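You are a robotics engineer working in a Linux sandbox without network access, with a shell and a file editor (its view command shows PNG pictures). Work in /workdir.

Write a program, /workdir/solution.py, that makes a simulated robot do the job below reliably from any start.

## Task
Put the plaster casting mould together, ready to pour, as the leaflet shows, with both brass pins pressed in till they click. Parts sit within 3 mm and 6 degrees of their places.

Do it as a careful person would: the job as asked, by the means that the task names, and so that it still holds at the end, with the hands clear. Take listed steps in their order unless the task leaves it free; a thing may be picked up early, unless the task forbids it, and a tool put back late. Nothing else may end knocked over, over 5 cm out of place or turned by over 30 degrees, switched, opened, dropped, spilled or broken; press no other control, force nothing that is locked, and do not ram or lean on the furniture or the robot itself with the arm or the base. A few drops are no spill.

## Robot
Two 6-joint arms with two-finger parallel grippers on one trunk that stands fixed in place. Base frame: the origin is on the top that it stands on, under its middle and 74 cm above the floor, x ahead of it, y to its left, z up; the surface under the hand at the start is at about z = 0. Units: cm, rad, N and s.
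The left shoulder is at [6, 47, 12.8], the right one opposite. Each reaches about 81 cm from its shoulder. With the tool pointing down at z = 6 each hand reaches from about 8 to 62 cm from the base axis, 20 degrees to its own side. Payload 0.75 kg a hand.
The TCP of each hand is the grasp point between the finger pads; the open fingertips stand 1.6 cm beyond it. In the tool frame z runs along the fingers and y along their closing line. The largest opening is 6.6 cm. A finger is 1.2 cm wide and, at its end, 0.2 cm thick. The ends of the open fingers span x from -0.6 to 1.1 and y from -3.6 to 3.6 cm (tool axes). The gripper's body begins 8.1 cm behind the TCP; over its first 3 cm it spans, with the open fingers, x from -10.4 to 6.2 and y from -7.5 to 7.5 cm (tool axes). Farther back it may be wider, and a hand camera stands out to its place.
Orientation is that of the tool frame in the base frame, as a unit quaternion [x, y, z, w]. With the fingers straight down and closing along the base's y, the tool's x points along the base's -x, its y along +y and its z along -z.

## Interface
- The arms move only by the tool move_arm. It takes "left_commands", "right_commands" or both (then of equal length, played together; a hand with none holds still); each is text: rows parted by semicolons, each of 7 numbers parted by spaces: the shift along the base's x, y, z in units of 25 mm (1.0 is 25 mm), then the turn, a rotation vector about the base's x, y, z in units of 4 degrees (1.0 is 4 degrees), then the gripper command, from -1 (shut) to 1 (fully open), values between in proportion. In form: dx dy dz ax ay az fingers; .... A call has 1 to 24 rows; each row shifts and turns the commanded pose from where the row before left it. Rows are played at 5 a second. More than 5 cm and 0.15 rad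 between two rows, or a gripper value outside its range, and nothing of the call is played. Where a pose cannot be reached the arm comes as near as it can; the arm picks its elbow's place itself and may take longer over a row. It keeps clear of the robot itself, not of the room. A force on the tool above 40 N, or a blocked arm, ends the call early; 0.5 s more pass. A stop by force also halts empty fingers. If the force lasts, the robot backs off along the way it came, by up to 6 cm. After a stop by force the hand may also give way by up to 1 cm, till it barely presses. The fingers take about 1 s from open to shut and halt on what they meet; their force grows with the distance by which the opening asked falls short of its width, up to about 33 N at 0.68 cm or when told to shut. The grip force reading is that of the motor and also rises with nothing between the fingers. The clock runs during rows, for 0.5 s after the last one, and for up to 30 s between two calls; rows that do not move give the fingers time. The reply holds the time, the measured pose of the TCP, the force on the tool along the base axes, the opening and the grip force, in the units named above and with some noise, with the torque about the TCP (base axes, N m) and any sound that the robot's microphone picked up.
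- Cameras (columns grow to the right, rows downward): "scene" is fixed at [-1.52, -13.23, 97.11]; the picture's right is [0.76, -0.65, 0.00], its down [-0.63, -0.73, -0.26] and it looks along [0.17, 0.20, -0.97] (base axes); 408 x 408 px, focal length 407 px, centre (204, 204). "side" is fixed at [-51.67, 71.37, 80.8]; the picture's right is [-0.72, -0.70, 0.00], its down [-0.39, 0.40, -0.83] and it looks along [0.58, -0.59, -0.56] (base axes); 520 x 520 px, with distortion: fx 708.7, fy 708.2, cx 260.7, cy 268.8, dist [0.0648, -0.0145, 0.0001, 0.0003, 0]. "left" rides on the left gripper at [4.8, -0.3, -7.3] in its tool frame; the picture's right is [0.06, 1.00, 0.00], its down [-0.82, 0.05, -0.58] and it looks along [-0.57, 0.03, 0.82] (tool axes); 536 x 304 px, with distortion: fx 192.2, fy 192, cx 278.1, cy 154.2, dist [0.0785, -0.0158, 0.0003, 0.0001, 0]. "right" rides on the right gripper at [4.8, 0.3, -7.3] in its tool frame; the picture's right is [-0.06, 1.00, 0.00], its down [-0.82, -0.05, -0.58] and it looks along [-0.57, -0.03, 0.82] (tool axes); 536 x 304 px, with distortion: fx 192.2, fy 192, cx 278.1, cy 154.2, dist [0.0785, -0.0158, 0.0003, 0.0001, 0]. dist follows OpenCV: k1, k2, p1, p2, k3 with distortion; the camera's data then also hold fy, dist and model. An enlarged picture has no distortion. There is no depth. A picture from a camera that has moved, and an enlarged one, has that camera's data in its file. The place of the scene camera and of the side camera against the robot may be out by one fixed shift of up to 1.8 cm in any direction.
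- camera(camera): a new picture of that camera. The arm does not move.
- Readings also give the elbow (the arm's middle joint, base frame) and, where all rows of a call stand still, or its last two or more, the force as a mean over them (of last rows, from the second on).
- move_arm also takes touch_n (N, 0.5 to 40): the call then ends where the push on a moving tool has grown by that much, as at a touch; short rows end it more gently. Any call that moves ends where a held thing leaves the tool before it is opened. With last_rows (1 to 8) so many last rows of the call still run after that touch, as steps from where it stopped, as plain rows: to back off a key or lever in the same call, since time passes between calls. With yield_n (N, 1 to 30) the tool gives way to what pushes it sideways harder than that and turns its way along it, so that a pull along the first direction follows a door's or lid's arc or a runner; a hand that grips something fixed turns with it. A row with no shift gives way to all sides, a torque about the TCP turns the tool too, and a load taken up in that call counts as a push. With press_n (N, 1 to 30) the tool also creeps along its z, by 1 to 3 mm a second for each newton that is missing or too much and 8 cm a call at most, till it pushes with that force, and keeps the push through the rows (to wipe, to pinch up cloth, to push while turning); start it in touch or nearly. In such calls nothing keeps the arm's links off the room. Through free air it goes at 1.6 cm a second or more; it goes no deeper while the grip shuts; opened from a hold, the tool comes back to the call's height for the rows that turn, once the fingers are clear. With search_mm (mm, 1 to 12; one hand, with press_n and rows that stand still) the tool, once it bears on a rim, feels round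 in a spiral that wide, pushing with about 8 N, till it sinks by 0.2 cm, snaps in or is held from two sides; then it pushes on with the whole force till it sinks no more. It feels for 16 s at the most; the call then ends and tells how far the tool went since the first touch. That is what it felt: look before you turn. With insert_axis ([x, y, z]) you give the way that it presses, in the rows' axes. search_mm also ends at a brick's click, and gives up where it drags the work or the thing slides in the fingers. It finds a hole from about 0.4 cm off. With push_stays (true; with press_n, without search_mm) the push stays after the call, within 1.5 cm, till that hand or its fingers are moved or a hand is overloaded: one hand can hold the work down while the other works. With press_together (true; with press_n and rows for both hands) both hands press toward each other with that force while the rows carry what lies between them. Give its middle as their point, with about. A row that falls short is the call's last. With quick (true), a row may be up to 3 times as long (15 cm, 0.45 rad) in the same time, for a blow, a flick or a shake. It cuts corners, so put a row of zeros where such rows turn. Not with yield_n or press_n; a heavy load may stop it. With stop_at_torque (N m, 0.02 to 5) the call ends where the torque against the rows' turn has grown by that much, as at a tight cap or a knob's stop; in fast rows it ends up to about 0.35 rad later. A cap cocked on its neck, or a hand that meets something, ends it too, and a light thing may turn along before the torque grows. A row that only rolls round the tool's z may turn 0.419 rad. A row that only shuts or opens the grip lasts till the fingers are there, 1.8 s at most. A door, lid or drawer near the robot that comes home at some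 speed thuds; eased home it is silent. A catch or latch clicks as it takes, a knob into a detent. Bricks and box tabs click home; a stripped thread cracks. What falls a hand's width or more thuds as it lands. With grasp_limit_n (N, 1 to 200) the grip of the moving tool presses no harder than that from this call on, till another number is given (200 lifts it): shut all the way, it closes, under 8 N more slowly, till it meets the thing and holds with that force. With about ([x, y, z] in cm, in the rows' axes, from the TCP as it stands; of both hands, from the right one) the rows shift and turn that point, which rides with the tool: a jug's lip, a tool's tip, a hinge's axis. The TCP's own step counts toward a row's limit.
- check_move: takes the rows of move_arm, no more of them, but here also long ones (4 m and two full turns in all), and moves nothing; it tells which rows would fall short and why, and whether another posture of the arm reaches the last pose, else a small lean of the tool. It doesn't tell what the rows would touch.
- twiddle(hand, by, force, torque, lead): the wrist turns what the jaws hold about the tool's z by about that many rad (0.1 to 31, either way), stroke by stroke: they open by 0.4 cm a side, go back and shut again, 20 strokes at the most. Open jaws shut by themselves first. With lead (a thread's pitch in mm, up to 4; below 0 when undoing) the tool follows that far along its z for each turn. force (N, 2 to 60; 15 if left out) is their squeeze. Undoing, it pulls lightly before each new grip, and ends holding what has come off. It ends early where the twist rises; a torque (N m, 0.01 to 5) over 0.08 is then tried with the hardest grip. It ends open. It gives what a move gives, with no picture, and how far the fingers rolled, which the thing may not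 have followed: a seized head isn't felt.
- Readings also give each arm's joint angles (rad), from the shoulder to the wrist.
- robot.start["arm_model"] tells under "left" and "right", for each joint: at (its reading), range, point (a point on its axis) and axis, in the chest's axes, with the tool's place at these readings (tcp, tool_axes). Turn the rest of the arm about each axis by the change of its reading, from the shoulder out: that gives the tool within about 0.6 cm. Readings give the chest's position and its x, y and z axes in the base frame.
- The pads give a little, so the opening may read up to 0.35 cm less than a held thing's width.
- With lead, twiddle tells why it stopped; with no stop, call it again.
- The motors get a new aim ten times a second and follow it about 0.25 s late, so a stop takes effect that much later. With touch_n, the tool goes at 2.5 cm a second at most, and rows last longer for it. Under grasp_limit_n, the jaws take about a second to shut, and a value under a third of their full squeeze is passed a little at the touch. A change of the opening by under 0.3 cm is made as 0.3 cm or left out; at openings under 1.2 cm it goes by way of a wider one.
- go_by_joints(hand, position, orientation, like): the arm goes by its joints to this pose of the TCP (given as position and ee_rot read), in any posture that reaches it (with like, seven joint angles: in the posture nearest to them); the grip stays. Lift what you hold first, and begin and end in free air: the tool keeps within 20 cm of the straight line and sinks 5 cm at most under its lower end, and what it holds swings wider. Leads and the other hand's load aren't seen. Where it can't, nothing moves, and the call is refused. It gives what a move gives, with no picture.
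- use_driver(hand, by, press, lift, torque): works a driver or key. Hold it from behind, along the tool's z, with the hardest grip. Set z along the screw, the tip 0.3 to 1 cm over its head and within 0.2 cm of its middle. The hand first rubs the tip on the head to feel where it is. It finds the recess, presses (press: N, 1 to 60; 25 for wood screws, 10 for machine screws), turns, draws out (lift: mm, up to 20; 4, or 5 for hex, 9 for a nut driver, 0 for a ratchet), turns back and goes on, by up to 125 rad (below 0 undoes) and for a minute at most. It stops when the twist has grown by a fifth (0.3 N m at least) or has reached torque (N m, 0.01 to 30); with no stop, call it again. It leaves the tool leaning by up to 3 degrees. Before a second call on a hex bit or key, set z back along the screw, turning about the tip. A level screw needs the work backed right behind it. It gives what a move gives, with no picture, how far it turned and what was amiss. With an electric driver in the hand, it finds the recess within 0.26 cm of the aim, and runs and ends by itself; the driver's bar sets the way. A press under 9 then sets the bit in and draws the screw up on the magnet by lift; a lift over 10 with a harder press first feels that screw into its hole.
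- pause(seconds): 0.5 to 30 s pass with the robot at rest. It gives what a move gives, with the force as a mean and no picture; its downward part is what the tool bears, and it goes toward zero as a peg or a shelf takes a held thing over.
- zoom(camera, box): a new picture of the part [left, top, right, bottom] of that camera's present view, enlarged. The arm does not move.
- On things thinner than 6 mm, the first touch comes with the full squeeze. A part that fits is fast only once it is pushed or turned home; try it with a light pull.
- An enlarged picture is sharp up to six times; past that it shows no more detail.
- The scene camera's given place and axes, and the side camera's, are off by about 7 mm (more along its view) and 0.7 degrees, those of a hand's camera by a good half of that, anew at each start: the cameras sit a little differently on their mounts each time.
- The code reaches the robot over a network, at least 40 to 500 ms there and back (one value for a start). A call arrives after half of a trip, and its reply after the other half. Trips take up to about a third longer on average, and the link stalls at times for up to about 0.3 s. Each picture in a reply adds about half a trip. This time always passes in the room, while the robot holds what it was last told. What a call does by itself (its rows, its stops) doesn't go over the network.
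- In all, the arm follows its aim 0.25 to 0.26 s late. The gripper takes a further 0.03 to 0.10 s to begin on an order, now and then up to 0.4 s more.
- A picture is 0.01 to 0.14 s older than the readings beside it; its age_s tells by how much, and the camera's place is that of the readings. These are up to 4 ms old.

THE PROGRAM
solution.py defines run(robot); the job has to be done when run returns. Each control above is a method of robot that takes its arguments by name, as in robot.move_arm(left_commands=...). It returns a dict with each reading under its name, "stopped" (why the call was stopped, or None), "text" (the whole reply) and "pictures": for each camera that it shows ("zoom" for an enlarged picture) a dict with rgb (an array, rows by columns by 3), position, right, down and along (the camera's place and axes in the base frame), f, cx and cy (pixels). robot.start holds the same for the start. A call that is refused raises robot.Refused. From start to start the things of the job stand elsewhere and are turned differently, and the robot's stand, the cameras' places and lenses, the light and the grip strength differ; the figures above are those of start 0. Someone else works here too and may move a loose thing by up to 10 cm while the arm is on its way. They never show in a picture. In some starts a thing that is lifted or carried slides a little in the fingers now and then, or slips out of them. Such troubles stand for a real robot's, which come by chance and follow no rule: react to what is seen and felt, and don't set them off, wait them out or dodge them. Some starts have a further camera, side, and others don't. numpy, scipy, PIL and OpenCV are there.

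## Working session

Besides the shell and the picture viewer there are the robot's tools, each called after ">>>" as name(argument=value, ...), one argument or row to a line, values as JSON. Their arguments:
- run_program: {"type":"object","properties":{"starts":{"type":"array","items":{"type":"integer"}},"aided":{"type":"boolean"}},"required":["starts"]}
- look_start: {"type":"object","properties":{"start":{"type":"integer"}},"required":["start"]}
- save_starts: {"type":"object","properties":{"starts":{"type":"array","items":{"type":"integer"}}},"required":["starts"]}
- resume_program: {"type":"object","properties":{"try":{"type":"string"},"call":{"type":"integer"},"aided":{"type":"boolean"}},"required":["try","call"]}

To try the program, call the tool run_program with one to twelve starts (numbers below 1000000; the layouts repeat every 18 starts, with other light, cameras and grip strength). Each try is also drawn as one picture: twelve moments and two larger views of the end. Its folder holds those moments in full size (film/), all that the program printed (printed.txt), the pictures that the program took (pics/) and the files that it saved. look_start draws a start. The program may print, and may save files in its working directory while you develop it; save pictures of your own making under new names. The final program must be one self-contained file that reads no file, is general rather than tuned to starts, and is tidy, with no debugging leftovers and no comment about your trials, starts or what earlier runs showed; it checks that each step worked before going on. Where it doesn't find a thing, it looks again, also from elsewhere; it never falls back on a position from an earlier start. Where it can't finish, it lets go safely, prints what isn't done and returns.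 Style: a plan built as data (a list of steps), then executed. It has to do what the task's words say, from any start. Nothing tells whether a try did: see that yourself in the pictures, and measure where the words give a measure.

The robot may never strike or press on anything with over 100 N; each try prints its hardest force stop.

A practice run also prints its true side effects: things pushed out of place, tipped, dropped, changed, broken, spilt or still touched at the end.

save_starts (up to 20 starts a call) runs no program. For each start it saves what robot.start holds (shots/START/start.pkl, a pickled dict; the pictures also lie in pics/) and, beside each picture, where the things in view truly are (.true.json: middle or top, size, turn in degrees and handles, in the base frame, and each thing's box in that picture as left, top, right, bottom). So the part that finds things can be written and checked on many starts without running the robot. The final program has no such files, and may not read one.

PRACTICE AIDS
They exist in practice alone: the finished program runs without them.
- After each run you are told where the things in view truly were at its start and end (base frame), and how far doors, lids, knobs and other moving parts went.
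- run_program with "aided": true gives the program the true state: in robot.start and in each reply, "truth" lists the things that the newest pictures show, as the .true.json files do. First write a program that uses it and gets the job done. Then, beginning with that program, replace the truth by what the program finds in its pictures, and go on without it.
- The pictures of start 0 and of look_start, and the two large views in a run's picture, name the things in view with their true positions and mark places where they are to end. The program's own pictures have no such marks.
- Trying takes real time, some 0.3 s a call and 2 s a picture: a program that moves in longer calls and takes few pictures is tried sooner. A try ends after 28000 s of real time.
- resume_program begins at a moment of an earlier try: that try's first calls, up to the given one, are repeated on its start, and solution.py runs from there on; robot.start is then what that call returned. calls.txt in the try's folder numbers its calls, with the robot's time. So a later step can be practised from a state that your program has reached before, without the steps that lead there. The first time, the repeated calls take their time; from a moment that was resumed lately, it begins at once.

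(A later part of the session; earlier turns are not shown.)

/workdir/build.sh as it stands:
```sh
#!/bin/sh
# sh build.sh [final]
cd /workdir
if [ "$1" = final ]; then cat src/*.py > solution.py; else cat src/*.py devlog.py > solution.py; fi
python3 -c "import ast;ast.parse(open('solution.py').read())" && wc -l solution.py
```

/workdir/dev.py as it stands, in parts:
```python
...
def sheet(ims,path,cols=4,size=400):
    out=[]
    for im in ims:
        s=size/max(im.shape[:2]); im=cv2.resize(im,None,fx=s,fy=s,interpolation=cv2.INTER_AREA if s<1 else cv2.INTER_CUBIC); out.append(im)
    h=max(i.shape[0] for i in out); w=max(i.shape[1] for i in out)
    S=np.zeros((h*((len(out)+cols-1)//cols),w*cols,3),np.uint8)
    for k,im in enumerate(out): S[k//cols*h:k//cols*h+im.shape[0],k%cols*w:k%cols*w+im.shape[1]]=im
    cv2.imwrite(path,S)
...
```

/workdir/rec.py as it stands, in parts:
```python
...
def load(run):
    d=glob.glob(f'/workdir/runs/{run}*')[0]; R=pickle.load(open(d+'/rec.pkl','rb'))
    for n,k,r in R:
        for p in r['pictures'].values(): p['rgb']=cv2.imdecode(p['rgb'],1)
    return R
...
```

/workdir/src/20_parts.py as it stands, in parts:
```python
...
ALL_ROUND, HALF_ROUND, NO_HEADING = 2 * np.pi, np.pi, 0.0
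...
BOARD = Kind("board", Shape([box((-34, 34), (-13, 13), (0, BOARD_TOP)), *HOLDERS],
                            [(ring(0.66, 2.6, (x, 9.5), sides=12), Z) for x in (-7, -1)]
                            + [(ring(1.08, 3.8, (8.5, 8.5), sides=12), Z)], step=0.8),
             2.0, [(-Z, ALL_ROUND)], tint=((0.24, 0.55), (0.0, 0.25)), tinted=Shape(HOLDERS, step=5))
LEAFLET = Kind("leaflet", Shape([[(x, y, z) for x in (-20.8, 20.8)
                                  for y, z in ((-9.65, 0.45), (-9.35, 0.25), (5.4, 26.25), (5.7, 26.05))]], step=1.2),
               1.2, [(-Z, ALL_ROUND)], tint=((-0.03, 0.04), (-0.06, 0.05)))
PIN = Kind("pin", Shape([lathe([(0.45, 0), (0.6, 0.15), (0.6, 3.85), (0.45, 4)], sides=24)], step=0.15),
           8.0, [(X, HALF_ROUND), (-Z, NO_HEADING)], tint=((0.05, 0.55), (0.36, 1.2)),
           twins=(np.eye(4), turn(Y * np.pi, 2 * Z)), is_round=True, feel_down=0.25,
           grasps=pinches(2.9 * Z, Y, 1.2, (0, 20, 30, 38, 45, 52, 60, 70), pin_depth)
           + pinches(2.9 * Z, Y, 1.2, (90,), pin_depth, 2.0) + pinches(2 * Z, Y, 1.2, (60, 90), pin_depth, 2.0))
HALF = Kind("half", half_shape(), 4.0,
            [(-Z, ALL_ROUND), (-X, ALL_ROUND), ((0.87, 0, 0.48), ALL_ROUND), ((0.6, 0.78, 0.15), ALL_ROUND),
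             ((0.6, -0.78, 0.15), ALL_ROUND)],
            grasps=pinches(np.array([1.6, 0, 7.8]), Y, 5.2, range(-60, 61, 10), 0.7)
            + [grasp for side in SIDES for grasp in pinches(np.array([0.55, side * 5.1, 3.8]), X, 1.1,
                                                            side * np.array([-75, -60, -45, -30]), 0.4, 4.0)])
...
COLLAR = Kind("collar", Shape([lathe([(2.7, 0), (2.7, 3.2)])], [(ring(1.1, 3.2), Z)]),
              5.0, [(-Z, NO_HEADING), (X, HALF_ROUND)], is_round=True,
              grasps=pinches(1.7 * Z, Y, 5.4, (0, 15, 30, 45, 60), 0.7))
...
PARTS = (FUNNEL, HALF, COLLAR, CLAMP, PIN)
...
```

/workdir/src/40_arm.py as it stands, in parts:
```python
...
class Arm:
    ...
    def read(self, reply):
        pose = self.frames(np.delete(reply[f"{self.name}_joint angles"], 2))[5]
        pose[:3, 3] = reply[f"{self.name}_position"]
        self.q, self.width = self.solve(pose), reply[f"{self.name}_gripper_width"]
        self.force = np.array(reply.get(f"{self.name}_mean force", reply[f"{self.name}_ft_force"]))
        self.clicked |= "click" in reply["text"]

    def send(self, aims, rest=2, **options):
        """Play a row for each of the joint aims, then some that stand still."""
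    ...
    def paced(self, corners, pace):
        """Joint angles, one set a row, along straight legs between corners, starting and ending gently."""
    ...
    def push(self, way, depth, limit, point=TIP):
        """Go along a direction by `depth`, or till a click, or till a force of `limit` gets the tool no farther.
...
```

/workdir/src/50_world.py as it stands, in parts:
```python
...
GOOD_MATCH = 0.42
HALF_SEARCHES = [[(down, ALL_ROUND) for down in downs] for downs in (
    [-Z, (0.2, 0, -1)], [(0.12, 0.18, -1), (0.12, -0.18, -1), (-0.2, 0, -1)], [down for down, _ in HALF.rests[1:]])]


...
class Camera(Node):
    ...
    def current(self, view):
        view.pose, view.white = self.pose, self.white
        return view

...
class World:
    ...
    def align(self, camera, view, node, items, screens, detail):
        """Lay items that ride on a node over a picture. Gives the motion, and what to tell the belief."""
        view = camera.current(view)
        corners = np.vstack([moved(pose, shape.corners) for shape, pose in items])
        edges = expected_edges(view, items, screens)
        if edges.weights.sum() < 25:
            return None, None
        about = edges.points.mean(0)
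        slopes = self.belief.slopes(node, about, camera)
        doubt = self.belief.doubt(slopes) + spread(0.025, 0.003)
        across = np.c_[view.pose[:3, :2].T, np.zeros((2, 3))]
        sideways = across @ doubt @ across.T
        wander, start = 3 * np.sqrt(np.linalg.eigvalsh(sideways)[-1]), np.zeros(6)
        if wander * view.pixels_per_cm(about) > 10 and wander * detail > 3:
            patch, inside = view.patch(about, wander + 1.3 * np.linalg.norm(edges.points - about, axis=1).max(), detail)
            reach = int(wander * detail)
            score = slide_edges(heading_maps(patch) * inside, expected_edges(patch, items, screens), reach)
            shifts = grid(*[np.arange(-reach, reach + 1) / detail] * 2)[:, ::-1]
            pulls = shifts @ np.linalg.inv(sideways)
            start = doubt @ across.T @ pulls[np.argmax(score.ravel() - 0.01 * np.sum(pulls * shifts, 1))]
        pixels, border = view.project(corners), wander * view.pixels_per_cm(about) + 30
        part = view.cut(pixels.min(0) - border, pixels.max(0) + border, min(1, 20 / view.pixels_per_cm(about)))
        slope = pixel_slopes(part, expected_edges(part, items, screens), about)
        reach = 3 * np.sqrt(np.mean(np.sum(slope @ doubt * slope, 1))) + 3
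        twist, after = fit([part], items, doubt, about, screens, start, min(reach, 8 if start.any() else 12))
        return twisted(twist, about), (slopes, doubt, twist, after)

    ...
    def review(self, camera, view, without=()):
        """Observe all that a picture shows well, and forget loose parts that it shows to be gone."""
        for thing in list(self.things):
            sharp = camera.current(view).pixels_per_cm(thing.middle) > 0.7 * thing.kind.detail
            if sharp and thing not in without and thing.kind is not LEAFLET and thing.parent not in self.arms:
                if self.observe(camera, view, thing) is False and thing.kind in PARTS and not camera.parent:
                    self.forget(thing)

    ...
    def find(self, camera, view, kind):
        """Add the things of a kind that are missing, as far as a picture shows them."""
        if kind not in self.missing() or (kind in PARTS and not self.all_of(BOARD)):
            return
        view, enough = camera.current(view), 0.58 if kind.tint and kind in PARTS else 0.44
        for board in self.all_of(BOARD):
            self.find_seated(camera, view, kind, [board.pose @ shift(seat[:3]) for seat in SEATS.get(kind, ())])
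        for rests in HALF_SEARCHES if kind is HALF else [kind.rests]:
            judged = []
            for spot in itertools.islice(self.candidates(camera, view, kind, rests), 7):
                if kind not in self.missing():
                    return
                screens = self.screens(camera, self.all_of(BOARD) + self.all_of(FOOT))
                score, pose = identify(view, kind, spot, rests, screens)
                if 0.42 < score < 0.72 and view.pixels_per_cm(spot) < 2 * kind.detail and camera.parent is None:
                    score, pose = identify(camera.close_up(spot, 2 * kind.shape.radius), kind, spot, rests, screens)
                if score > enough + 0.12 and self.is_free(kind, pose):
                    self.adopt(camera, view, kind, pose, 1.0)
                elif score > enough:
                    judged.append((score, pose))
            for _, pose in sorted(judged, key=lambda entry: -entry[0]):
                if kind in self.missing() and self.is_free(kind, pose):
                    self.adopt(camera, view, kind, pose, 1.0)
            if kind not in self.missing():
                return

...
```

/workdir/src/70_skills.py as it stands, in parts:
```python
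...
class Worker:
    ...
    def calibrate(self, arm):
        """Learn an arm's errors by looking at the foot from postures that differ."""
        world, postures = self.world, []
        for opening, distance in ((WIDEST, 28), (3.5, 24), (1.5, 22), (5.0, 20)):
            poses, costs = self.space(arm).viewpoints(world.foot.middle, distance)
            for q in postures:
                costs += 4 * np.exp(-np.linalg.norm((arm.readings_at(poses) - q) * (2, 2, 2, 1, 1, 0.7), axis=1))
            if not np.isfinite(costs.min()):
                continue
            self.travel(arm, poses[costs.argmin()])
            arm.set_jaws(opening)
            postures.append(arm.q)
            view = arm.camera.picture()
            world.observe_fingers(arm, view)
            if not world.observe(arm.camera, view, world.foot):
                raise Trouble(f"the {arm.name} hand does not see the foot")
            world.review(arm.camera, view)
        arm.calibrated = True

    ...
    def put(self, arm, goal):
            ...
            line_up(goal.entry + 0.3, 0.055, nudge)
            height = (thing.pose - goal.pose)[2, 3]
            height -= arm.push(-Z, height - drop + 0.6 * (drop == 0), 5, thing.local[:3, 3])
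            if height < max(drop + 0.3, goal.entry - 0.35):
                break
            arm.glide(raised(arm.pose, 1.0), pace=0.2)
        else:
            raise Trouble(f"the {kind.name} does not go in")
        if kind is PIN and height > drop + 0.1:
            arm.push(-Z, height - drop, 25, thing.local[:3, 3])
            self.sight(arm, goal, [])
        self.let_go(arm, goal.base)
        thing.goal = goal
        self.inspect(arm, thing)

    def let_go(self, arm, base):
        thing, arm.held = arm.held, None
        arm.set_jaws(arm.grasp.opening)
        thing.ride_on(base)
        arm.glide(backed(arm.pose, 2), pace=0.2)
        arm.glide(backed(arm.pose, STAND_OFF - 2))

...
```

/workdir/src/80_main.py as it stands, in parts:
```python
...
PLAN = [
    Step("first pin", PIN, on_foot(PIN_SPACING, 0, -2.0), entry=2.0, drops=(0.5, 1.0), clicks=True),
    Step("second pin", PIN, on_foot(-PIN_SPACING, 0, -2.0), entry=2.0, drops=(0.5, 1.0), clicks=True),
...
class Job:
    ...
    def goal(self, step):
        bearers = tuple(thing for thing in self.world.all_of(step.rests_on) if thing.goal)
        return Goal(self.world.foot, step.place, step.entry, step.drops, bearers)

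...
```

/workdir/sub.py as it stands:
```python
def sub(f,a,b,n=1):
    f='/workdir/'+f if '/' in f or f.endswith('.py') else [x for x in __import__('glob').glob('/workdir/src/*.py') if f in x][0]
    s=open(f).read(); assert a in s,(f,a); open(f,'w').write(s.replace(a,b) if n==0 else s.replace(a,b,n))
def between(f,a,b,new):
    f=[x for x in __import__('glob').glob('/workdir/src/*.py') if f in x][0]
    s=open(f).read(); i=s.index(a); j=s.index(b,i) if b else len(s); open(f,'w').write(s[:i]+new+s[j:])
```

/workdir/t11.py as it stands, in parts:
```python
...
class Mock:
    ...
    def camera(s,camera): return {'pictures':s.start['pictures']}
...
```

>>> run_program(
  starts=[3],
  aided=true,
)

```text
start 3: the program ran to its end; ended at 211 s after 123 calls; force stops 0; side effects: mould pin1 is still touched; picture: runs/015_start3/film.png
truly, at the start (base frame, cm): mould foot middle [15.0, -2.5, 2.6], turned -90.0 degrees; mould half middle [10.1, -27.1, 6.3], turned -30.0 degrees; seam clamp middle [30.0, 33.5, 2.0], turned -68.0 degrees; mould half middle [14.8, 26.3, 6.3], turned 145.0 degrees; seam clamp middle [28.2, 24.8, 3.2], turned -82.0 degrees; plaster collar middle [33.5, -3.5, 2.4], turned 82.0 degrees; slip funnel middle [29.0, -26.1, 3.6], turned -161.0 degrees; locating pin middle [13.4, -12.6, 1.8], turned 161.0 degrees; locating pin middle [16.0, -16.4, 1.8], turned 175.0 degrees; mould leaflet middle [49.6, 2.7, 13.3], turned -89.0 degrees; mould ware board middle [19.0, -2.5, 1.9], turned -90.0 degrees; blue towel middle [37.7, 44.1, 1.9], its own corners [[43.4, 52.3, 0.1], [48.4, 37.6, 0.2], [38.8, 36.6, 2.9], [26.3, 48.1, 0.1]], 25% lying open; teal t-shirt middle [31.8, -51.5, 3.5], its own corners (two of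 the hem, then the upper outer ends) [[23.8, -50.9, 0.2], [31.7, -48.9, 0.1], [33.6, -61.3, 0.1], [25.8, -44.1, 0.3]], the middle of its top edge [41.1, -56.7, 0.2], 18% lying open
truly, at the end (base frame, cm): mould foot middle [15.0, -2.5, 2.6], turned -90.0 degrees; mould half middle [10.1, -27.1, 6.3], turned -30.0 degrees; seam clamp middle [30.0, 33.5, 2.0], turned -68.0 degrees; mould half middle [14.8, 26.3, 6.3], turned 145.0 degrees; seam clamp middle [28.2, 24.8, 3.2], turned -82.0 degrees; plaster collar middle [33.5, -3.5, 2.4], turned 82.0 degrees; slip funnel middle [29.0, -26.1, 3.6], turned -161.0 degrees; locating pin middle [13.4, -12.6, 1.8], turned 161.0 degrees; locating pin middle [15.0, 2.9, 4.6], turned 22.0 degrees; mould ware board middle [19.0, -2.5, 1.9], turned -90.0 degrees; blue towel middle [37.7, 44.1, 1.9], its own corners [[43.4, 52.3, 0.1], [48.4, 37.6, 0.2], [38.8, 36.6, 2.9], [26.3, 48.1, 0.1]], 25% lying open; mould leaflet middle [49.6, 2.7, 13.3], turned -89.0 degrees
 in push
    self.send([self.q + self.leads.mean(0)])
    ~~~~~~~~~^^^^^^^^^^^^^^^^^^^^^^^^^^^^^^^
  File "solution.py", line 1970, in _sn
    _send(self, *a, **k)
    ~~~~~^^^^^^^^^^^^^^^
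  File "solution.py", line 877, in send
    reply = self.robot.move_arm(**{f"{self.name}_commands": text}, **options)
  File "solution.py", line 1983, in call
    r = getattr(s.r, name)(**k); _S['n'] += 1; _S['t'] = r.get("time", _S['t']); s.keep(name, k, r)
           ~~~~~~~~~~~~^^
Refused: row 1 steps farther than a row can; nothing moved

calls 122 t 211 cpu 23 []
```

```bash
cd /workdir && grep -n "> do" runs/015_start3/log.txt | head -2; sed -n '/> do/,$p' runs/015_start3/log.txt | grep -v "^  \|None" | cut -c1-900 | head -60
```

```text
119:  44  105.2 > do first pin
 100  184.2     jaws 0.00 -> 0.0
 109  195.7     settle 9 calls miss mm [ 0.5 -0.   0.1] 0.7deg
 115  202.9     TEXT heard: snap
 122  211.0 Traceback (most recent call last):
Refused: row 1 steps farther than a row can; nothing moved

 122  211.0 END foot@[15.  -2.7  2.6] 
 122  211.0 END board@[19.  -2.8  1.7] 
 122  211.0 END leaflet@[47.5  2.1 13.4] 
 122  211.0 END funnel@[ 28.8 -26.5   3.5] 
 122  211.0 END half@[15.1 26.1  6.2] 
 122  211.0 END half@[  9.9 -27.2   6.3] 
 122  211.0 END collar@[ 16.  -12.1   3.8] 
 122  211.0 END clamp@[28.4 24.4  3.1] 
 122  211.0 END clamp@[30.1 32.9  2.1] 
 122  211.0 END pin@[15.   2.7  5.1] [5.39 0.05 1.91]
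 122  211.0 END pin@[ 13.2 -12.8   1.7] 
```

```bash
cd /workdir && sed -n '/> do/,$p' runs/015_start3/log.txt | grep -v "None\|File\|~~\|^    [a-z_]" | cut -c1-700 | head -70; python3 - <<'E'
from rec import *
R=load('015')
for i in range(110,123):
    r=R[i][2]
    if 'right_position' in r: print(i,r['right_position'],r['right_mean force'],r['right_ee_rot'])
E
```

```text
  44  105.2 > do first pin
  44  105.2   > pick pin@[ 15.7 -16.6   1.7] T(cost 10.6 right lean 70 w1.2 to foot[15.   2.6  2. ])
  44  105.2     > travel right P([ 16.9 -20.1   7.3] z[-0.21  0.36 -0.91] x[0.17 0.93 0.33])
  44  105.2       > park left
  46  112.2     jaws 6.60 -> 6.59
  47  112.2     o54 fingers 0.97 w6.59 [0.1 0.1 0.1] offsets [  6.   3.   2. -42.  11.  44.]
  47  112.2     o55 right pin True q0.87 seen1.00 d0 mm [ 0.1 -0.1 -0.4] deg [-0.3 -0.1 -0.3] sd [0.2 0.2 0.6]
  47  112.2     o55 right board True q0.60 seen0.26 d7 mm [-0.7  0.1  0.6] deg [0.3 0.1 0.3] sd [0.4 0.6 0.4]
  47  112.2     o56 right half True q0.60 seen0.65 d1 mm [ 0.1  0.3 -0.1] deg [ 0.2 -0.1  0.1] sd [0.2 0.2 0.4]
  47  112.2     o57 right collar False q0.04 seen0.36 d0 mm [-0. -0.  0.] deg [-0.  0. -0.] sd [0.7 0.3 0.5]
  47  112.2     o58 right pin True q0.78 seen0.34 d0 mm [-0.   0.2 -0. ] deg [ 0.1 -0.  -0.1] sd [0.4 0.3 0.5]
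  48  114.5     jaws 2.10 -> 2.15
  49  116.3     settle 1 calls miss mm [-0.5 -0.7 -0.4] 0.2deg
  50  116.3     o59 right pin True q0.89 seen1.00 d1 mm [-0.2 -0.3 -0.3] deg [-0.1 -0.1 -0.1] sd [0.2 0.2 0.5]
  53  119.9     settle 3 calls miss mm [-0.3 -0.3 -0.4] 0.7deg
  58  125.8     push 1.20 lim 2 -> 0.54  -1,0,-2.7|1,-0,2 -1,0,-4.7|1,-1,3 -1,2,-5.0|1,-3,9 -1,2,-5.1|1,-5,12 -1,2,-4.9|1,1,1
  59  127.3     jaws 0.00 -> 1.04
  61  129.7     o60 right pin True q0.87 seen1.00 d2 mm [0.9 1.1 0.4] deg [-0.4 -0.9 -0.2] sd [0.2 0.2 0.6]
  61  129.7   > put right G(foot[14.98  2.67  1.97])
  61  129.7     > travel right P([16.4  2.3  9.9] z[-0.91  0.26 -0.33] x[ 0.32 -0.09 -0.94])
  61  129.7       > park left
  65  142.1     o61 right pin True q0.88 seen1.00 d1 mm [ 0.1  0.2 -0.4] deg [0.1 0.4 0.5] sd [0.6 0.3 0.2]
  65  142.1     o62 right foot True q0.91 seen0.20 d3 mm [0.8 0.3 0.7] deg [-0.1 -0.1  0.1] sd [0.4 0.2 0.1]
  66  142.1     o63 scene pin True q0.73 seen0.95 d4 mm [ 1.4 -0.5  0.2] deg [-0.2 -0.4  1.1] sd [0.2 0.2 0.6]
  66  142.1     o64 scene foot True q0.90 seen0.95 d7 mm [-0.4  0.2 -0.5] deg [ 0.1  0.3 -0.1] sd [0.1 0.1 0.3]
  67  142.1     o65 side pin True q0.79 seen1.00 d1 mm [-1.4  1.  -8.9] deg [-0.2 -0.3 -0.9] sd [4.  4.7 6.5]
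  67  142.1     o66 side foot True q0.83 seen0.98 d1 mm [-1.2 -0.9  1.2] deg [ 0.1 -0.2  0.1] sd [0.4 0.4 0.7]
  68  143.7     settle 1 calls miss mm [ 1.3 -0.1 -0.8] 0.2deg
  69  143.7     o67 right pin True q0.89 seen1.00 d0 mm [-0.3  0.2  0. ] deg [-0.   0.   0.6] sd [0.5 0.2 0.2]
  69  143.7     o68 right foot True q0.81 seen0.33 d1 mm [ 0.1  0.  -0. ] deg [-0.1 -0.1  0.1] sd [0.3 0.2 0.1]
  75  150.9     settle 6 calls miss mm [-0.1 -0.4 -0.4] 0.2deg
  84  161.4     push 1.26 lim 5 -> 1.13  -0,-0,-2.1|1,1,1 -0,0,-4.3|1,1,1 -0,0,-5.4|2,1,3 -0,0,-6.6|0,-1,3 -0,0,-6.9|0,-1,4 -0,0,-8.4|-0,-0,6 -0,-0,-10.9|0,0,6 -0,-0,-11.3|0,-1,7 -0,-0,-11.1|-3,-4,-1
  88  166.0     push 0.13 lim 25 -> 0.10  -0,0,0.0|-2,-5,2 -0,0,-0.2|-2,-4,6 -0,0,-1.0|-2,-3,9 -0,0,-0.7|-2,-4,-1
  89  166.0     o69 right pin True q0.88 seen0.75 d0 mm [-0.3  0.2  0.2] deg [-0.1 -0.3 -0.3] sd [0.7 0.3 0.3]
  89  166.0     o70 right foot True q0.77 seen0.67 d7 mm [1.  0.2 0.1] deg [ 0.1 -0.  -0.2] sd [0.3 0.3 0. ]
  89  166.0     > let_go right foot@[15.  -2.7  2.6]
  90  167.7       jaws 2.10 -> 2.15
  92  171.7     > inspect right pin@[14.9  2.7  5.1]
  93  173.7       jaws 6.60 -> 6.59
  94  173.7       o71 right foot True q0.81 seen0.64 d2 mm [-0.4 -0.3  0.1] deg [-0. -0.  0.] sd [0.2 0.2 0.1]
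  94  173.7       o72 right pin True q0.88 seen0.75 d0 mm [-0.4  0.  -0.5] deg [-0.  -0.7  0.2] sd [1.2 0.4 0.3]
  95  173.7       o73 scene pin True q0.69 seen0.79 d1 mm [0.8 0.1 0.1] deg [-0.3  0.4  0.5] sd [0.3 0.1 0.6]
  96  173.7       o74 side pin True q0.91 seen0.79 d1 mm [0.  0.2 0.2] deg [-0.  -0.2 -2. ] sd [0.5 0.5 0.7]
  96  173.7   > press pin@[14.9  2.7  5.1] 33
  96  173.7     > travel right P([15.2  2.6 12.1] z[-0.24  0.06 -0.97] x[-0.85 -0.51  0.17])
  96  173.7       > park left
  99  181.9     o75 right foot True q0.92 seen0.95 d2 mm [ 0.2 -0.1 -0.9] deg [-0.  0. -0.] sd [0.1 0.1 0.2]
  99  181.9     o76 right pin True q0.66 seen0.80 d0 mm [ 0.2 -0.  -0. ] deg [-0.   0.   0.2] sd [0.3 0.2 0.5]
 100  184.2     jaws 0.00 -> 0.0
 109  195.7     settle 9 calls miss mm [ 0.5 -0.   0.1] 0.7deg
 115  202.9     TEXT heard: snap
 122  211.0 Traceback (most recent call last):
             ~^^^^^^^^^^^^^^^
             ~^^^^^^^^^^^^^^^
Refused: row 1 steps farther than a row can; nothing moved

 122  211.0 END foot@[15.  -2.7  2.6] 
 122  211.0 END board@[19.  -2.8  1.7] 
 122  211.0 END leaflet@[47.5  2.1 13.4] 
 122  211.0 END funnel@[ 28.8 -26.5   3.5] 
 122  211.0 END half@[15.1 26.1  6.2] 
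 122  211.0 END half@[  9.9 -27.2   6.3] 
 122  211.0 END collar@[ 16.  -12.1   3.8] 
 122  211.0 END clamp@[28.4 24.4  3.1] 
 122  211.0 END clamp@[30.1 32.9  2.1] 
 122  211.0 END pin@[15.   2.7  5.1] [5.39 0.05 1.91]
 122  211.0 END pin@[ 13.2 -12.8   1.7] 
110 [14.94, 3.03, 9.15] [-0.5, -0.5, 2.85] [-0.267, 0.952, 0.09, -0.122]
111 [14.93, 3.05, 9.14] [-0.08, -0.13, 4.9] [-0.267, 0.951, 0.091, -0.122]
112 [14.94, 3.08, 9.1] [-1.12, -1.85, 8.17] [-0.268, 0.951, 0.091, -0.123]
113 [15.0, 3.17, 9.0] [0.14, 0.94, 12.1] [-0.268, 0.951, 0.092, -0.121]
114 [15.01, 3.16, 8.99] [0.25, 0.75, 12.32] [-0.268, 0.951, 0.092, -0.121]
115 [15.11, 3.04, 8.59] [0.1, 1.73, 13.71] [-0.268, 0.952, 0.087, -0.12]
116 [15.1, 3.15, 8.58] [1.21, 4.58, 15.23] [-0.267, 0.952, 0.091, -0.119]
117 [15.1, 3.15, 8.57] [0.5, 2.28, 17.4] [-0.267, 0.952, 0.092, -0.119]
118 [15.11, 3.15, 8.56] [0.65, 2.86, 20.87] [-0.267, 0.952, 0.093, -0.118]
119 [15.11, 3.14, 8.55] [0.48, 2.04, 24.01] [-0.267, 0.952, 0.093, -0.118]
120 [15.12, 3.16, 8.54] [1.56, 4.46, 28.48] [-0.268, 0.952, 0.093, -0.117]
121 [15.12, 3.14, 8.54] [-0.78, 0.86, 30.41] [-0.268, 0.952, 0.093, -0.117]
122 [15.13, 3.14, 8.53] [0.34, 4.58, 35.37] [-0.268, 0.952, 0.093, -0.117]
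```

```bash
cd /workdir
cat > e1.py <<'E'
from sub import *
sub('40_','''self.clicked |= "click" in reply["text"]''','''self.clicked |= any(sound in reply["text"] for sound in ("click", "snap"))''')
sub('40_','''            self.send([self.q + self.leads.mean(0)])''','''            self.send(self.paced([self.aim, self.q + self.leads.mean(0)], 0.5))''')
sub('80_','0, -2.0), entry=2.0, drops=(0.5, 1.0)','0, -1.4), entry=1.4, drops=(0.5, 0.85)',0)
between('70_','''        if kind is PIN and height''','''        self.let_go(arm, goal.base)''','')
sub('50_','''            if sharp and thing not in without and thing.kind is not LEAFLET and thing.parent not in self.arms:''','''            if sharp and thing not in without and thing.kind not in (LEAFLET, BOARD) and thing.parent not in self.arms:''')
sub('50_','''HALF_SEARCHES = [[(down, ALL_ROUND) for down in downs] for downs in (
    [-Z, (0.2, 0, -1)], [(0.12, 0.18, -1), (0.12, -0.18, -1), (-0.2, 0, -1)], [down for down, _ in HALF.rests[1:]])]
''','''SEARCHES = {  # for the parts that have no colour of their own: ways to lie, likeliest first, and the match needed
    HALF: [([(down, ALL_ROUND) for down in (-Z, (0.2, 0, -1))], 0.44),
           ([(down, ALL_ROUND) for down in ((0.1, 0.2, -1), (0.1, -0.2, -1), (-0.2, 0, -1))], 0.44),
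           (HALF.rests[1:], 0.58)],
    COLLAR: [(COLLAR.rests[:1], 0.5), ([((0.3, 0, -1), ALL_ROUND)], 0.5), (COLLAR.rests[1:], 0.65)]}
''')
sub('50_','''        view, enough = camera.current(view), 0.58 if kind.tint and kind in PARTS else 0.44
''','''        view = camera.current(view)
''')
sub('50_','''        for rests in HALF_SEARCHES if kind is HALF else [kind.rests]:''','''        for rests, enough in SEARCHES.get(kind, [(kind.rests, 0.58 if kind in PARTS else 0.44)]):''')
sub('70_','''            world.review(arm.camera, view)
        arm.calibrated''','''            world.review(arm.camera, view, without=[world.foot])
        arm.calibrated''')
E
python3 e1.py && sh build.sh
```

```text
1997 solution.py
```

>>> run_program(
  starts=[3,8],
  aided=true,
)

```text
start 3: the program ran to its end; ended at 399 s after 273 calls; force stops 0; side effects: none; picture: runs/016_start3/film.png
truly, at the start (base frame, cm): mould foot middle [15.0, -2.5, 2.6], turned -90.0 degrees; mould half middle [10.1, -27.1, 6.3], turned -30.0 degrees; seam clamp middle [30.0, 33.5, 2.0], turned -68.0 degrees; mould half middle [14.8, 26.3, 6.3], turned 145.0 degrees; seam clamp middle [28.2, 24.8, 3.2], turned -82.0 degrees; plaster collar middle [33.5, -3.5, 2.4], turned 82.0 degrees; slip funnel middle [29.0, -26.1, 3.6], turned -161.0 degrees; locating pin middle [13.4, -12.6, 1.8], turned 161.0 degrees; locating pin middle [16.0, -16.4, 1.8], turned 175.0 degrees; mould leaflet middle [49.6, 2.7, 13.3], turned -89.0 degrees; mould ware board middle [19.0, -2.5, 1.9], turned -90.0 degrees; blue towel middle [37.7, 44.1, 1.9], its own corners [[43.4, 52.3, 0.1], [48.4, 37.6, 0.2], [38.8, 36.6, 2.9], [26.3, 48.1, 0.1]], 25% lying open; teal t-shirt middle [31.8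, -51.5, 3.5], its own corners (two of the hem, then the upper outer ends) [[23.8, -50.9, 0.2], [31.7, -48.9, 0.1], [33.6, -61.3, 0.1], [25.8, -44.1, 0.3]], the middle of its top edge [41.1, -56.7, 0.2], 18% lying open
truly, at the end (base frame, cm): mould foot middle [15.0, -2.5, 2.6], turned -90.0 degrees; mould half middle [10.1, -27.1, 6.3], turned -30.0 degrees; seam clamp middle [30.0, 33.5, 2.0], turned -68.0 degrees; mould half middle [15.2, 0.2, 9.6], turned 95.0 degrees; seam clamp middle [28.2, 24.8, 3.2], turned -82.0 degrees; plaster collar middle [33.6, -3.5, 2.4], turned 82.0 degrees; slip funnel middle [29.0, -26.1, 3.6], turned -161.0 degrees; locating pin middle [15.0, -7.9, 4.6], turned -3.0 degrees; locating pin middle [15.0, 2.9, 4.6], turned -31.0 degrees; mould ware board middle [19.0, -2.5, 1.9], turned -90.0 degrees; mould leaflet middle [49.6, 2.7, 13.3], turned -89.0 degrees; teal t-shirt middle [31.8, -51.5, 3.5], its own corners (two of the hem, then the upper outer ends) [[23.8, -50.9, 0.2], [31.7, -48.9, 0.1], [33.6, -61.3, 0.1], [25.8, -44.1, 0.3]], the middle of its top edge [41.1, -56.7, 0.2], 18% lying open
^^^^^^^^^^^^^
  File "solution.py", line 1879, in do
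    self.bring(step)
    ~~~~~~~~~~^^^^^^
  File "solution.py", line 1869, in bring
    worker.put(transfer.arm, transfer.goal)
    ~~~~~~~~~~^^^^^^^^^^^^^^^^^^^^^^^^^^^^^
  File "solution.py", line 1920, in g
    try: r = f(self, *a, **k)
             ~^^^^^^^^^^^^^^^
  File "solution.py", line 1760, in put
    self.inspect(arm, thing)
    ~~~~~~~~~~~~^^^^^^^^^^^^
  File "solution.py", line 1920, in g
    try: r = f(self, *a, **k)
             ~^^^^^^^^^^^^^^^
  File "solution.py", line 1777, in inspect
    raise Trouble(f"the {thing.kind.name} has not stayed where it was put")
<run_path>.Trouble: the half has not stayed where it was put

calls 273 t 399 cpu 26 ['273:the half has not stayed where it was put']

start 8: the program ran to its end; ended at 689 s after 402 calls; force stops 0; side effects: none; picture: runs/016_start8/film.png
truly, at the start (base frame, cm): mould foot middle [15.0, -2.5, 2.6], turned -90.0 degrees; mould half middle [6.2, -18.1, 6.3], turned -128.0 degrees; seam clamp middle [20.6, 14.6, 3.2], turned 41.0 degrees; mould half middle [7.3, 25.9, 6.3], turned 50.0 degrees; seam clamp middle [26.6, 32.8, 2.0], turned -175.0 degrees; plaster collar middle [21.3, -23.5, 2.8], turned 73.0 degrees; slip funnel middle [29.1, -6.4, 3.6], turned 114.0 degrees; locating pin middle [20.4, -14.2, 1.8], turned 143.0 degrees; locating pin middle [25.1, 0.1, 1.8], turned -148.0 degrees; mould leaflet middle [46.8, -6.2, 13.3], turned -96.0 degrees; mould ware board middle [19.0, -2.5, 1.9], turned -90.0 degrees; blue towel middle [37.7, 44.1, 1.9], its own corners [[43.4, 52.3, 0.1], [48.4, 37.6, 0.2], [38.8, 36.6, 2.9], [26.3, 48.1, 0.1]], 25% lying open
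truly, at the end (base frame, cm): mould foot middle [15.0, -2.5, 2.6], turned -90.0 degrees; mould half middle [14.9, -6.0, 9.1], turned -90.0 degrees; seam clamp middle [20.6, 14.6, 3.2], turned 41.0 degrees; mould half middle [14.9, 1.1, 9.1], turned 90.0 degrees; seam clamp middle [9.7, -2.4, 7.8], turned -90.0 degrees; plaster collar middle [21.3, -23.5, 2.8], turned 73.0 degrees; slip funnel middle [29.1, -6.4, 3.6], turned 114.0 degrees; locating pin middle [15.0, -7.9, 4.6], turned -65.0 degrees; locating pin middle [15.0, 2.9, 4.6], turned -14.0 degrees; mould ware board middle [19.0, -2.5, 1.9], turned -90.0 degrees; teal t-shirt middle [31.8, -51.5, 3.5], its own corners (two of the hem, then the upper outer ends) [[23.8, -50.9, 0.2], [31.7, -48.9, 0.1], [33.6, -61.3, 0.1], [25.8, -44.2, 0.3]], the middle of its top edge [41.1, -56.7, 0.2], 18% lying open; mould leaflet middle [46.8, -6.2, 13.3], turned -96.0 degrees
^^^^^^^^^^^^
  File "solution.py", line 1879, in do
    self.bring(step)
    ~~~~~~~~~~^^^^^^
  File "solution.py", line 1869, in bring
    worker.put(transfer.arm, transfer.goal)
    ~~~~~~~~~~^^^^^^^^^^^^^^^^^^^^^^^^^^^^^
  File "solution.py", line 1920, in g
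    try: r = f(self, *a, **k)
             ~^^^^^^^^^^^^^^^
  File "solution.py", line 1760, in put
    self.inspect(arm, thing)
    ~~~~~~~~~~~~^^^^^^^^^^^^
  File "solution.py", line 1920, in g
    try: r = f(self, *a, **k)
             ~^^^^^^^^^^^^^^^
  File "solution.py", line 1777, in inspect
    raise Trouble(f"the {thing.kind.name} has not stayed where it was put")
<run_path>.Trouble: the clamp has not stayed where it was put

calls 402 t 689 cpu 44 ['402:the clamp has not stayed where it was put']
```

```bash
cd /workdir && cat > lg.sh <<'E'
#!/bin/sh
# sh lg.sh RUN 'from-pattern' [maxlines] [grep -v pattern]
sed -n "/$2/,\$p" runs/$1*/log.txt | grep -v "None\|File \"\|~~\|^    [a-z_]\|> park\|END${4:+\\|$4}" | sed 's/  */ /g; s/ sd \[.*//' | cut -c1-${W:-330} | head -${3:-60}
E
sh lg.sh 016_start3 'do first half' 50
```

```text
 226 332.6 > do first half
 226 332.6 > pick half@[15.1 26.1 6.2] T(cost 5.2 left lean 30 w1.1 to foot[15.1 -2.7 3.9])
 226 332.6 > travel left P([22.1 30.9 10.4] z[-0.29 -0.41 -0.86] x[ 0.5 0.7 -0.5])
 231 347.8 jaws 6.60 -> 6.59
 232 347.8 o115 fingers 0.90 w6.59 [ 0.1 -0.1 -0.1] offsets [ 7. 2. 3. 10. -43. -34.]
 232 347.8 o116 left half True q0.54 seen1.00 d1 mm [-0.1 -0.9 0.8] deg [ 0.3 -0. 0.1]
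 232 347.8 o117 left foot True q0.49 seen0.82 d1 mm [-0.1 0.2 -1. ] deg [ 0. -0. -0.]
 232 347.8 o118 left half False q0.41 seen0.92 d0 mm [-0.5 0.1 0.1] deg [ 0. 0. -0.1]
 232 347.8 o119 left clamp True q0.91 seen1.00 d4 mm [ 0.8 -0.7 -0.8] deg [-0.4 -0.3 -0.3]
 233 350.1 jaws 2.00 -> 2.0
 234 351.9 settle 1 calls miss mm [ 1.1 0.1 -0.1] 0.5deg
 235 351.9 o120 left half True q0.59 seen0.69 d1 mm [-0.2 -0.2 0.1] deg [-0.1 0. -0. ]
 236 353.2 settle 1 calls miss mm [ 0.2 0.2 -0.1] 0.2deg
 240 357.8 push 1.01 lim 2 -> 0.97 -0,-2,-2.6|1,1,2 -1,-3,-4.8|1,1,3 -1,-3,-6.3|1,1,3 -3,-4,-8.3|1,0,3
 241 359.4 jaws 0.00 -> 1.04
 243 361.7 o121 left half True q0.64 seen0.50 d2 mm [ 1.1 0.6 -0.3] deg [-0.2 0.3 0.1]
 243 361.7 > put left G(foot[15.16 -2.72 3.93])
 243 361.7 > travel left P([20.5 -2.2 13. ] z[-0.5 0.01 -0.87] x[ 0.87 -0.01 -0.5 ])
 245 366.1 o122 left half True q0.65 seen0.48 d0 mm [0.1 0.1 0. ] deg [ 0.1 -0.2 -0. ]
 245 366.1 o123 left foot True q0.89 seen0.56 d3 mm [-0.5 1.2 0.3] deg [ 0.3 -0.1 -0.1]
 245 366.1 o124 left pin True q0.78 seen0.59 d0 mm [-0.1 -0. 0.1] deg [ 0. -0. 0.2]
 245 366.1 o125 left pin True q0.82 seen0.64 d1 mm [-0.1 0.2 -0.4] deg [0.1 0. 0.1]
 246 366.1 o126 scene half True q0.70 seen0.98 d15 mm [ 1.9 -0.1 0.7] deg [-0. 0.7 -0.1]
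 246 366.1 o127 scene foot True q0.90 seen0.62 d2 mm [-0.3 -0.1 -0.2] deg [ 0. 0.2 -0. ]
 247 366.1 o128 side half True q0.76 seen0.98 d2 mm [ 0.2 -0.3 0.2] deg [ 0.1 0. -0.1]
 247 366.1 o129 side foot True q0.74 seen0.79 d1 mm [-0.2 -0. 0.1] deg [-0.2 -0. -0. ]
 249 369.0 settle 2 calls miss mm [ 0.4 -0. -0.1] 0.2deg
 250 369.0 o130 left half True q0.65 seen0.50 d0 mm [-0.4 0.1 -0.1] deg [-0. -0.3 0.1]
 250 369.0 o131 left foot True q0.90 seen0.57 d2 mm [ 0.4 0.1 -0.1] deg [ 0. -0.1 0. ]
 250 369.0 o132 left pin True q0.81 seen0.62 d0 mm [ 0.1 0.1 -0.3] deg [0.1 0. 0.3]
 259 379.6 settle 9 calls miss mm [-0.8 -0. 0.8] 1.4deg
 268 390.7 push 2.98 lim 5 -> 2.28 0,-0,-0.4|1,-4,8 3,1,-5.3|0,0,8 5,0,-10.5|5,-6,7 7,0,-14.9|5,-7,9 7,0,-15.2|5,-5,11 10,2,-22.6|4,-4,11 10,2,-22.7|2,0,8 10,1,-22.8|4,-5,15 10,1,-22.9|0,-1,-0
 268 390.7 > let_go left foot@[15.2 -2.7 2.5]
 269 392.3 jaws 2.00 -> 2.04
 271 396.8 > inspect left half@[16.3 1. 9. ]
 272 399.2 jaws 6.60 -> 6.59
 273 399.2 o133 left foot True q0.65 seen0.41 d2 mm [-0.1 0.5 0.1] deg [ 0. 0.2 -0. ]
 273 399.2 o134 left half False q0.56 seen1.00 d82 mm [ 1.4 -5. 2.3] deg [9.3 0.4 4.3]
 273 399.2 TROUBLE the half has not stayed where it was put
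 273 399.2 Traceback (most recent call last):
 ~^^^^^^^^^^^^^^^
 ~^^^^^^^^^^^^^^^
 ~^^^^^^^^^^^^^^^
<run_path>.Trouble: the half has not stayed where it was put
```

```bash
cd /workdir && sh lg.sh 016_start8 'do first half' 90 ' True \|fingers\|jaws\|travel'
```

```text
 192 367.0 > do first half
 192 367.0 > pick half@[ 7.7 25.5 6.4] T(cost 1.4 left lean 40 w5.2 to foot[15.3 -2.9 3.9])
 200 386.4 settle 3 calls miss mm [-0.6 -0.2 1.1] 0.7deg
 202 388.0 settle 1 calls miss mm [-0.8 0.4 0. ] 0.5deg
 206 393.3 push 0.99 lim 2 -> 0.94 -1,-1,-1.3|1,1,2 -2,-2,-3.5|1,0,2 -2,-2,-5.9|1,0,3 -3,-4,-7.8|1,1,3
 209 397.7 > put left G(foot[15.28 -2.93 3.91])
 221 413.7 settle 8 calls miss mm [ 0.9 -2. 1.6] 1.0deg
 231 425.9 settle 9 calls miss mm [-0.5 0.4 -1.3] 1.5deg
 241 439.6 push 2.77 lim 5 -> 2.10 0,0,-3.2|0,0,-0 1,1,-6.4|0,-0,0 0,-0,-9.3|-0,-1,1 1,-0,-12.1|0,-0,0 1,-0,-15.1|-0,-0,1 1,0,-18.3|0,-0,1 1,0,-20.8|-0,0,1 2,-1,-20.6|-0,1,3 1,-1,-21.0|-0,-1,6 -0,-2,-20.7|-0,0,-1
 241 439.6 > let_go left foot@[15.3 -2.9 2.5]
 244 445.5 > inspect left half@[15.4 0.4 9.1]
 248 447.0 > do second half
 248 447.0 > pick half@[ 6.4 -18.5 6.2] T(cost 7.9 right lean 50 w5.2 to board[ 28.2 -36.5 1.1])
 256 471.4 settle 2 calls miss mm [-1. 0.5 -0.9] 0.5deg
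 258 473.0 settle 1 calls miss mm [ 0.7 -0.6 0.3] 0.3deg
 264 480.8 push 1.03 lim 2 -> 0.98 -1,-1,-0.7|2,7,-1 -2,-2,-1.6|2,7,-1 -3,-3,-1.9|2,7,-2 -4,-4,-3.3|2,7,-1 -4,-5,-4.8|2,6,-2 -5,-6,-5.5|2,6,-1
 267 485.5 > put right G(board[ 28.18 -36.51 1.08])
 273 496.2 settle 1 calls miss mm [ 0.7 0.5 -0.8] 0.3deg
 279 503.2 settle 5 calls miss mm [-0.1 0.1 -0.4] 0.7deg
 283 508.5 push 0.86 lim 5 -> 0.26 0,1,-2.1|1,-1,1 0,1,-2.5|0,-1,5 0,2,-2.6|3,-4,9 0,2,-2.5|1,-0,-3
 283 508.5 > let_go right board@[19.4 -2.9 1.8]
 286 514.5 > inspect right half@[ 28.4 -32.7 6.1]
 290 516.1 > pick half@[ 28.5 -32.9 6. ] T(cost 0.2 right lean 30 w5.2 to foot[15.3 -2.8 3.9])
 295 527.7 settle 2 calls miss mm [-0.7 0. -1. ] 0.4deg
 297 529.4 settle 1 calls miss mm [-0.3 0.7 0.4] 0.4deg
 302 535.9 push 1.07 lim 2 -> 1.17 0,-1,-1.7|0,1,2 0,-3,-3.4|0,1,2 0,-4,-5.7|0,1,2 -1,-5,-8.2|0,1,2 -0,-6,-9.8|0,1,2
 305 540.5 > put right G(foot[15.34 -2.81 3.91])
 319 563.7 settle 9 calls miss mm [-0.1 -0.1 -1. ] 1.2deg
 329 576.1 settle 9 calls miss mm [-0.3 -0.9 -0.4] 1.4deg
 345 597.1 push 2.86 lim 5 -> 2.35 0,-0,-2.0|1,0,0 0,-0,-3.4|1,1,0 -0,-0,-5.7|1,1,0 -0,-0,-7.6|0,1,1 -0,-0,-9.4|0,1,1 -0,-0,-10.5|1,1,1 -0,-0,-12.0|1,2,1 -0,-0,-13.9|0,1,1 -1,-0,-15.5|0,1,1 -1,-0,-17.4|0,0,1 -1,-0,-19.0|0,-0,1 -1,-0,-21.0|0,-0,1 -1,-0,-22.6|1,1,1 -1,0,-22.9|-0,0,3 -1,0,-23.5|-0,-1,8 -1,0,-23.3|0,2,-1
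 345 597.1 > let_go right foot@[15.3 -2.8 2.5]
 348 603.1 > inspect right half@[15.4 -6.2 9. ]
 352 604.6 > do first clamp
 352 604.6 > pick clamp@[27.1 32.5 2. ] T(cost 4.1 left lean 30 w3.1 to foot[10.1 -2.8 5.7])
 359 625.3 settle 1 calls miss mm [-0.8 0.3 0.3] 0.2deg
 361 627.1 settle 1 calls miss mm [0.4 0.4 0. ] 0.3deg
 369 637.6 push 0.99 lim 2 -> 0.83 -0,0,-1.7|0,-1,2 -0,1,-3.0|-0,-1,2 -0,1,-4.4|0,-1,2 -1,2,-5.7|0,-1,2 -1,3,-6.4|0,-1,2 -1,4,-7.1|0,-0,2 -1,4,-7.4|-0,-1,2 -1,4,-7.5|-1,2,-1
 372 641.8 > put left G(foot[10.04 -2.78 5.69])
 380 659.5 settle 2 calls miss mm [-0.8 -0.2 -1.6] 0.3deg
 390 671.7 settle 9 calls miss mm [-0. 0.2 -1.1] 0.8deg
 397 680.9 push 1.04 lim 5 -> 0.86 1,0,-3.1|0,-2,1 0,1,-5.7|0,-3,2 1,1,-7.7|0,-1,2 0,0,-8.3|-0,-1,3 0,0,-8.4|-1,1,3 0,0,-8.6|-2,1,7 -0,0,-8.7|-1,3,-1
 397 680.9 > let_go left foot@[15.3 -2.8 2.5]
 400 687.0 > inspect left clamp@[10.1 -2.7 10.3]
 402 689.0 o171 left clamp False q0.14 seen0.52 d1 mm [-0.3 -0.5 1.1] deg [ 0.5 -0.1 0.2]
 402 689.0 TROUBLE the clamp has not stayed where it was put
 402 689.0 Traceback (most recent call last):
 ~^^^^^^^^^^^^^^^
 ~^^^^^^^^^^^^^^^
 ~^^^^^^^^^^^^^^^
<run_path>.Trouble: the clamp has not stayed where it was put
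```

```bash
cd /workdir && ls runs/016_start8/film | tail -4; python3 - <<'E'
import glob,cv2
from dev import sheet
ims=[cv2.imread(glob.glob(f'runs/016_start3/o{k:04d}_*')[0]) for k in (116,118,121,126,128,134)]+[cv2.imread(glob.glob(f'runs/016_start8/o{k:04d}_*')[0]) for k in (164,165,166,167,169,171)]
sheet(ims,'w/m0.png',4,400)
E
```

```text
08_358s.png
09_447s.png
10_580s.png
11_689s.png
```

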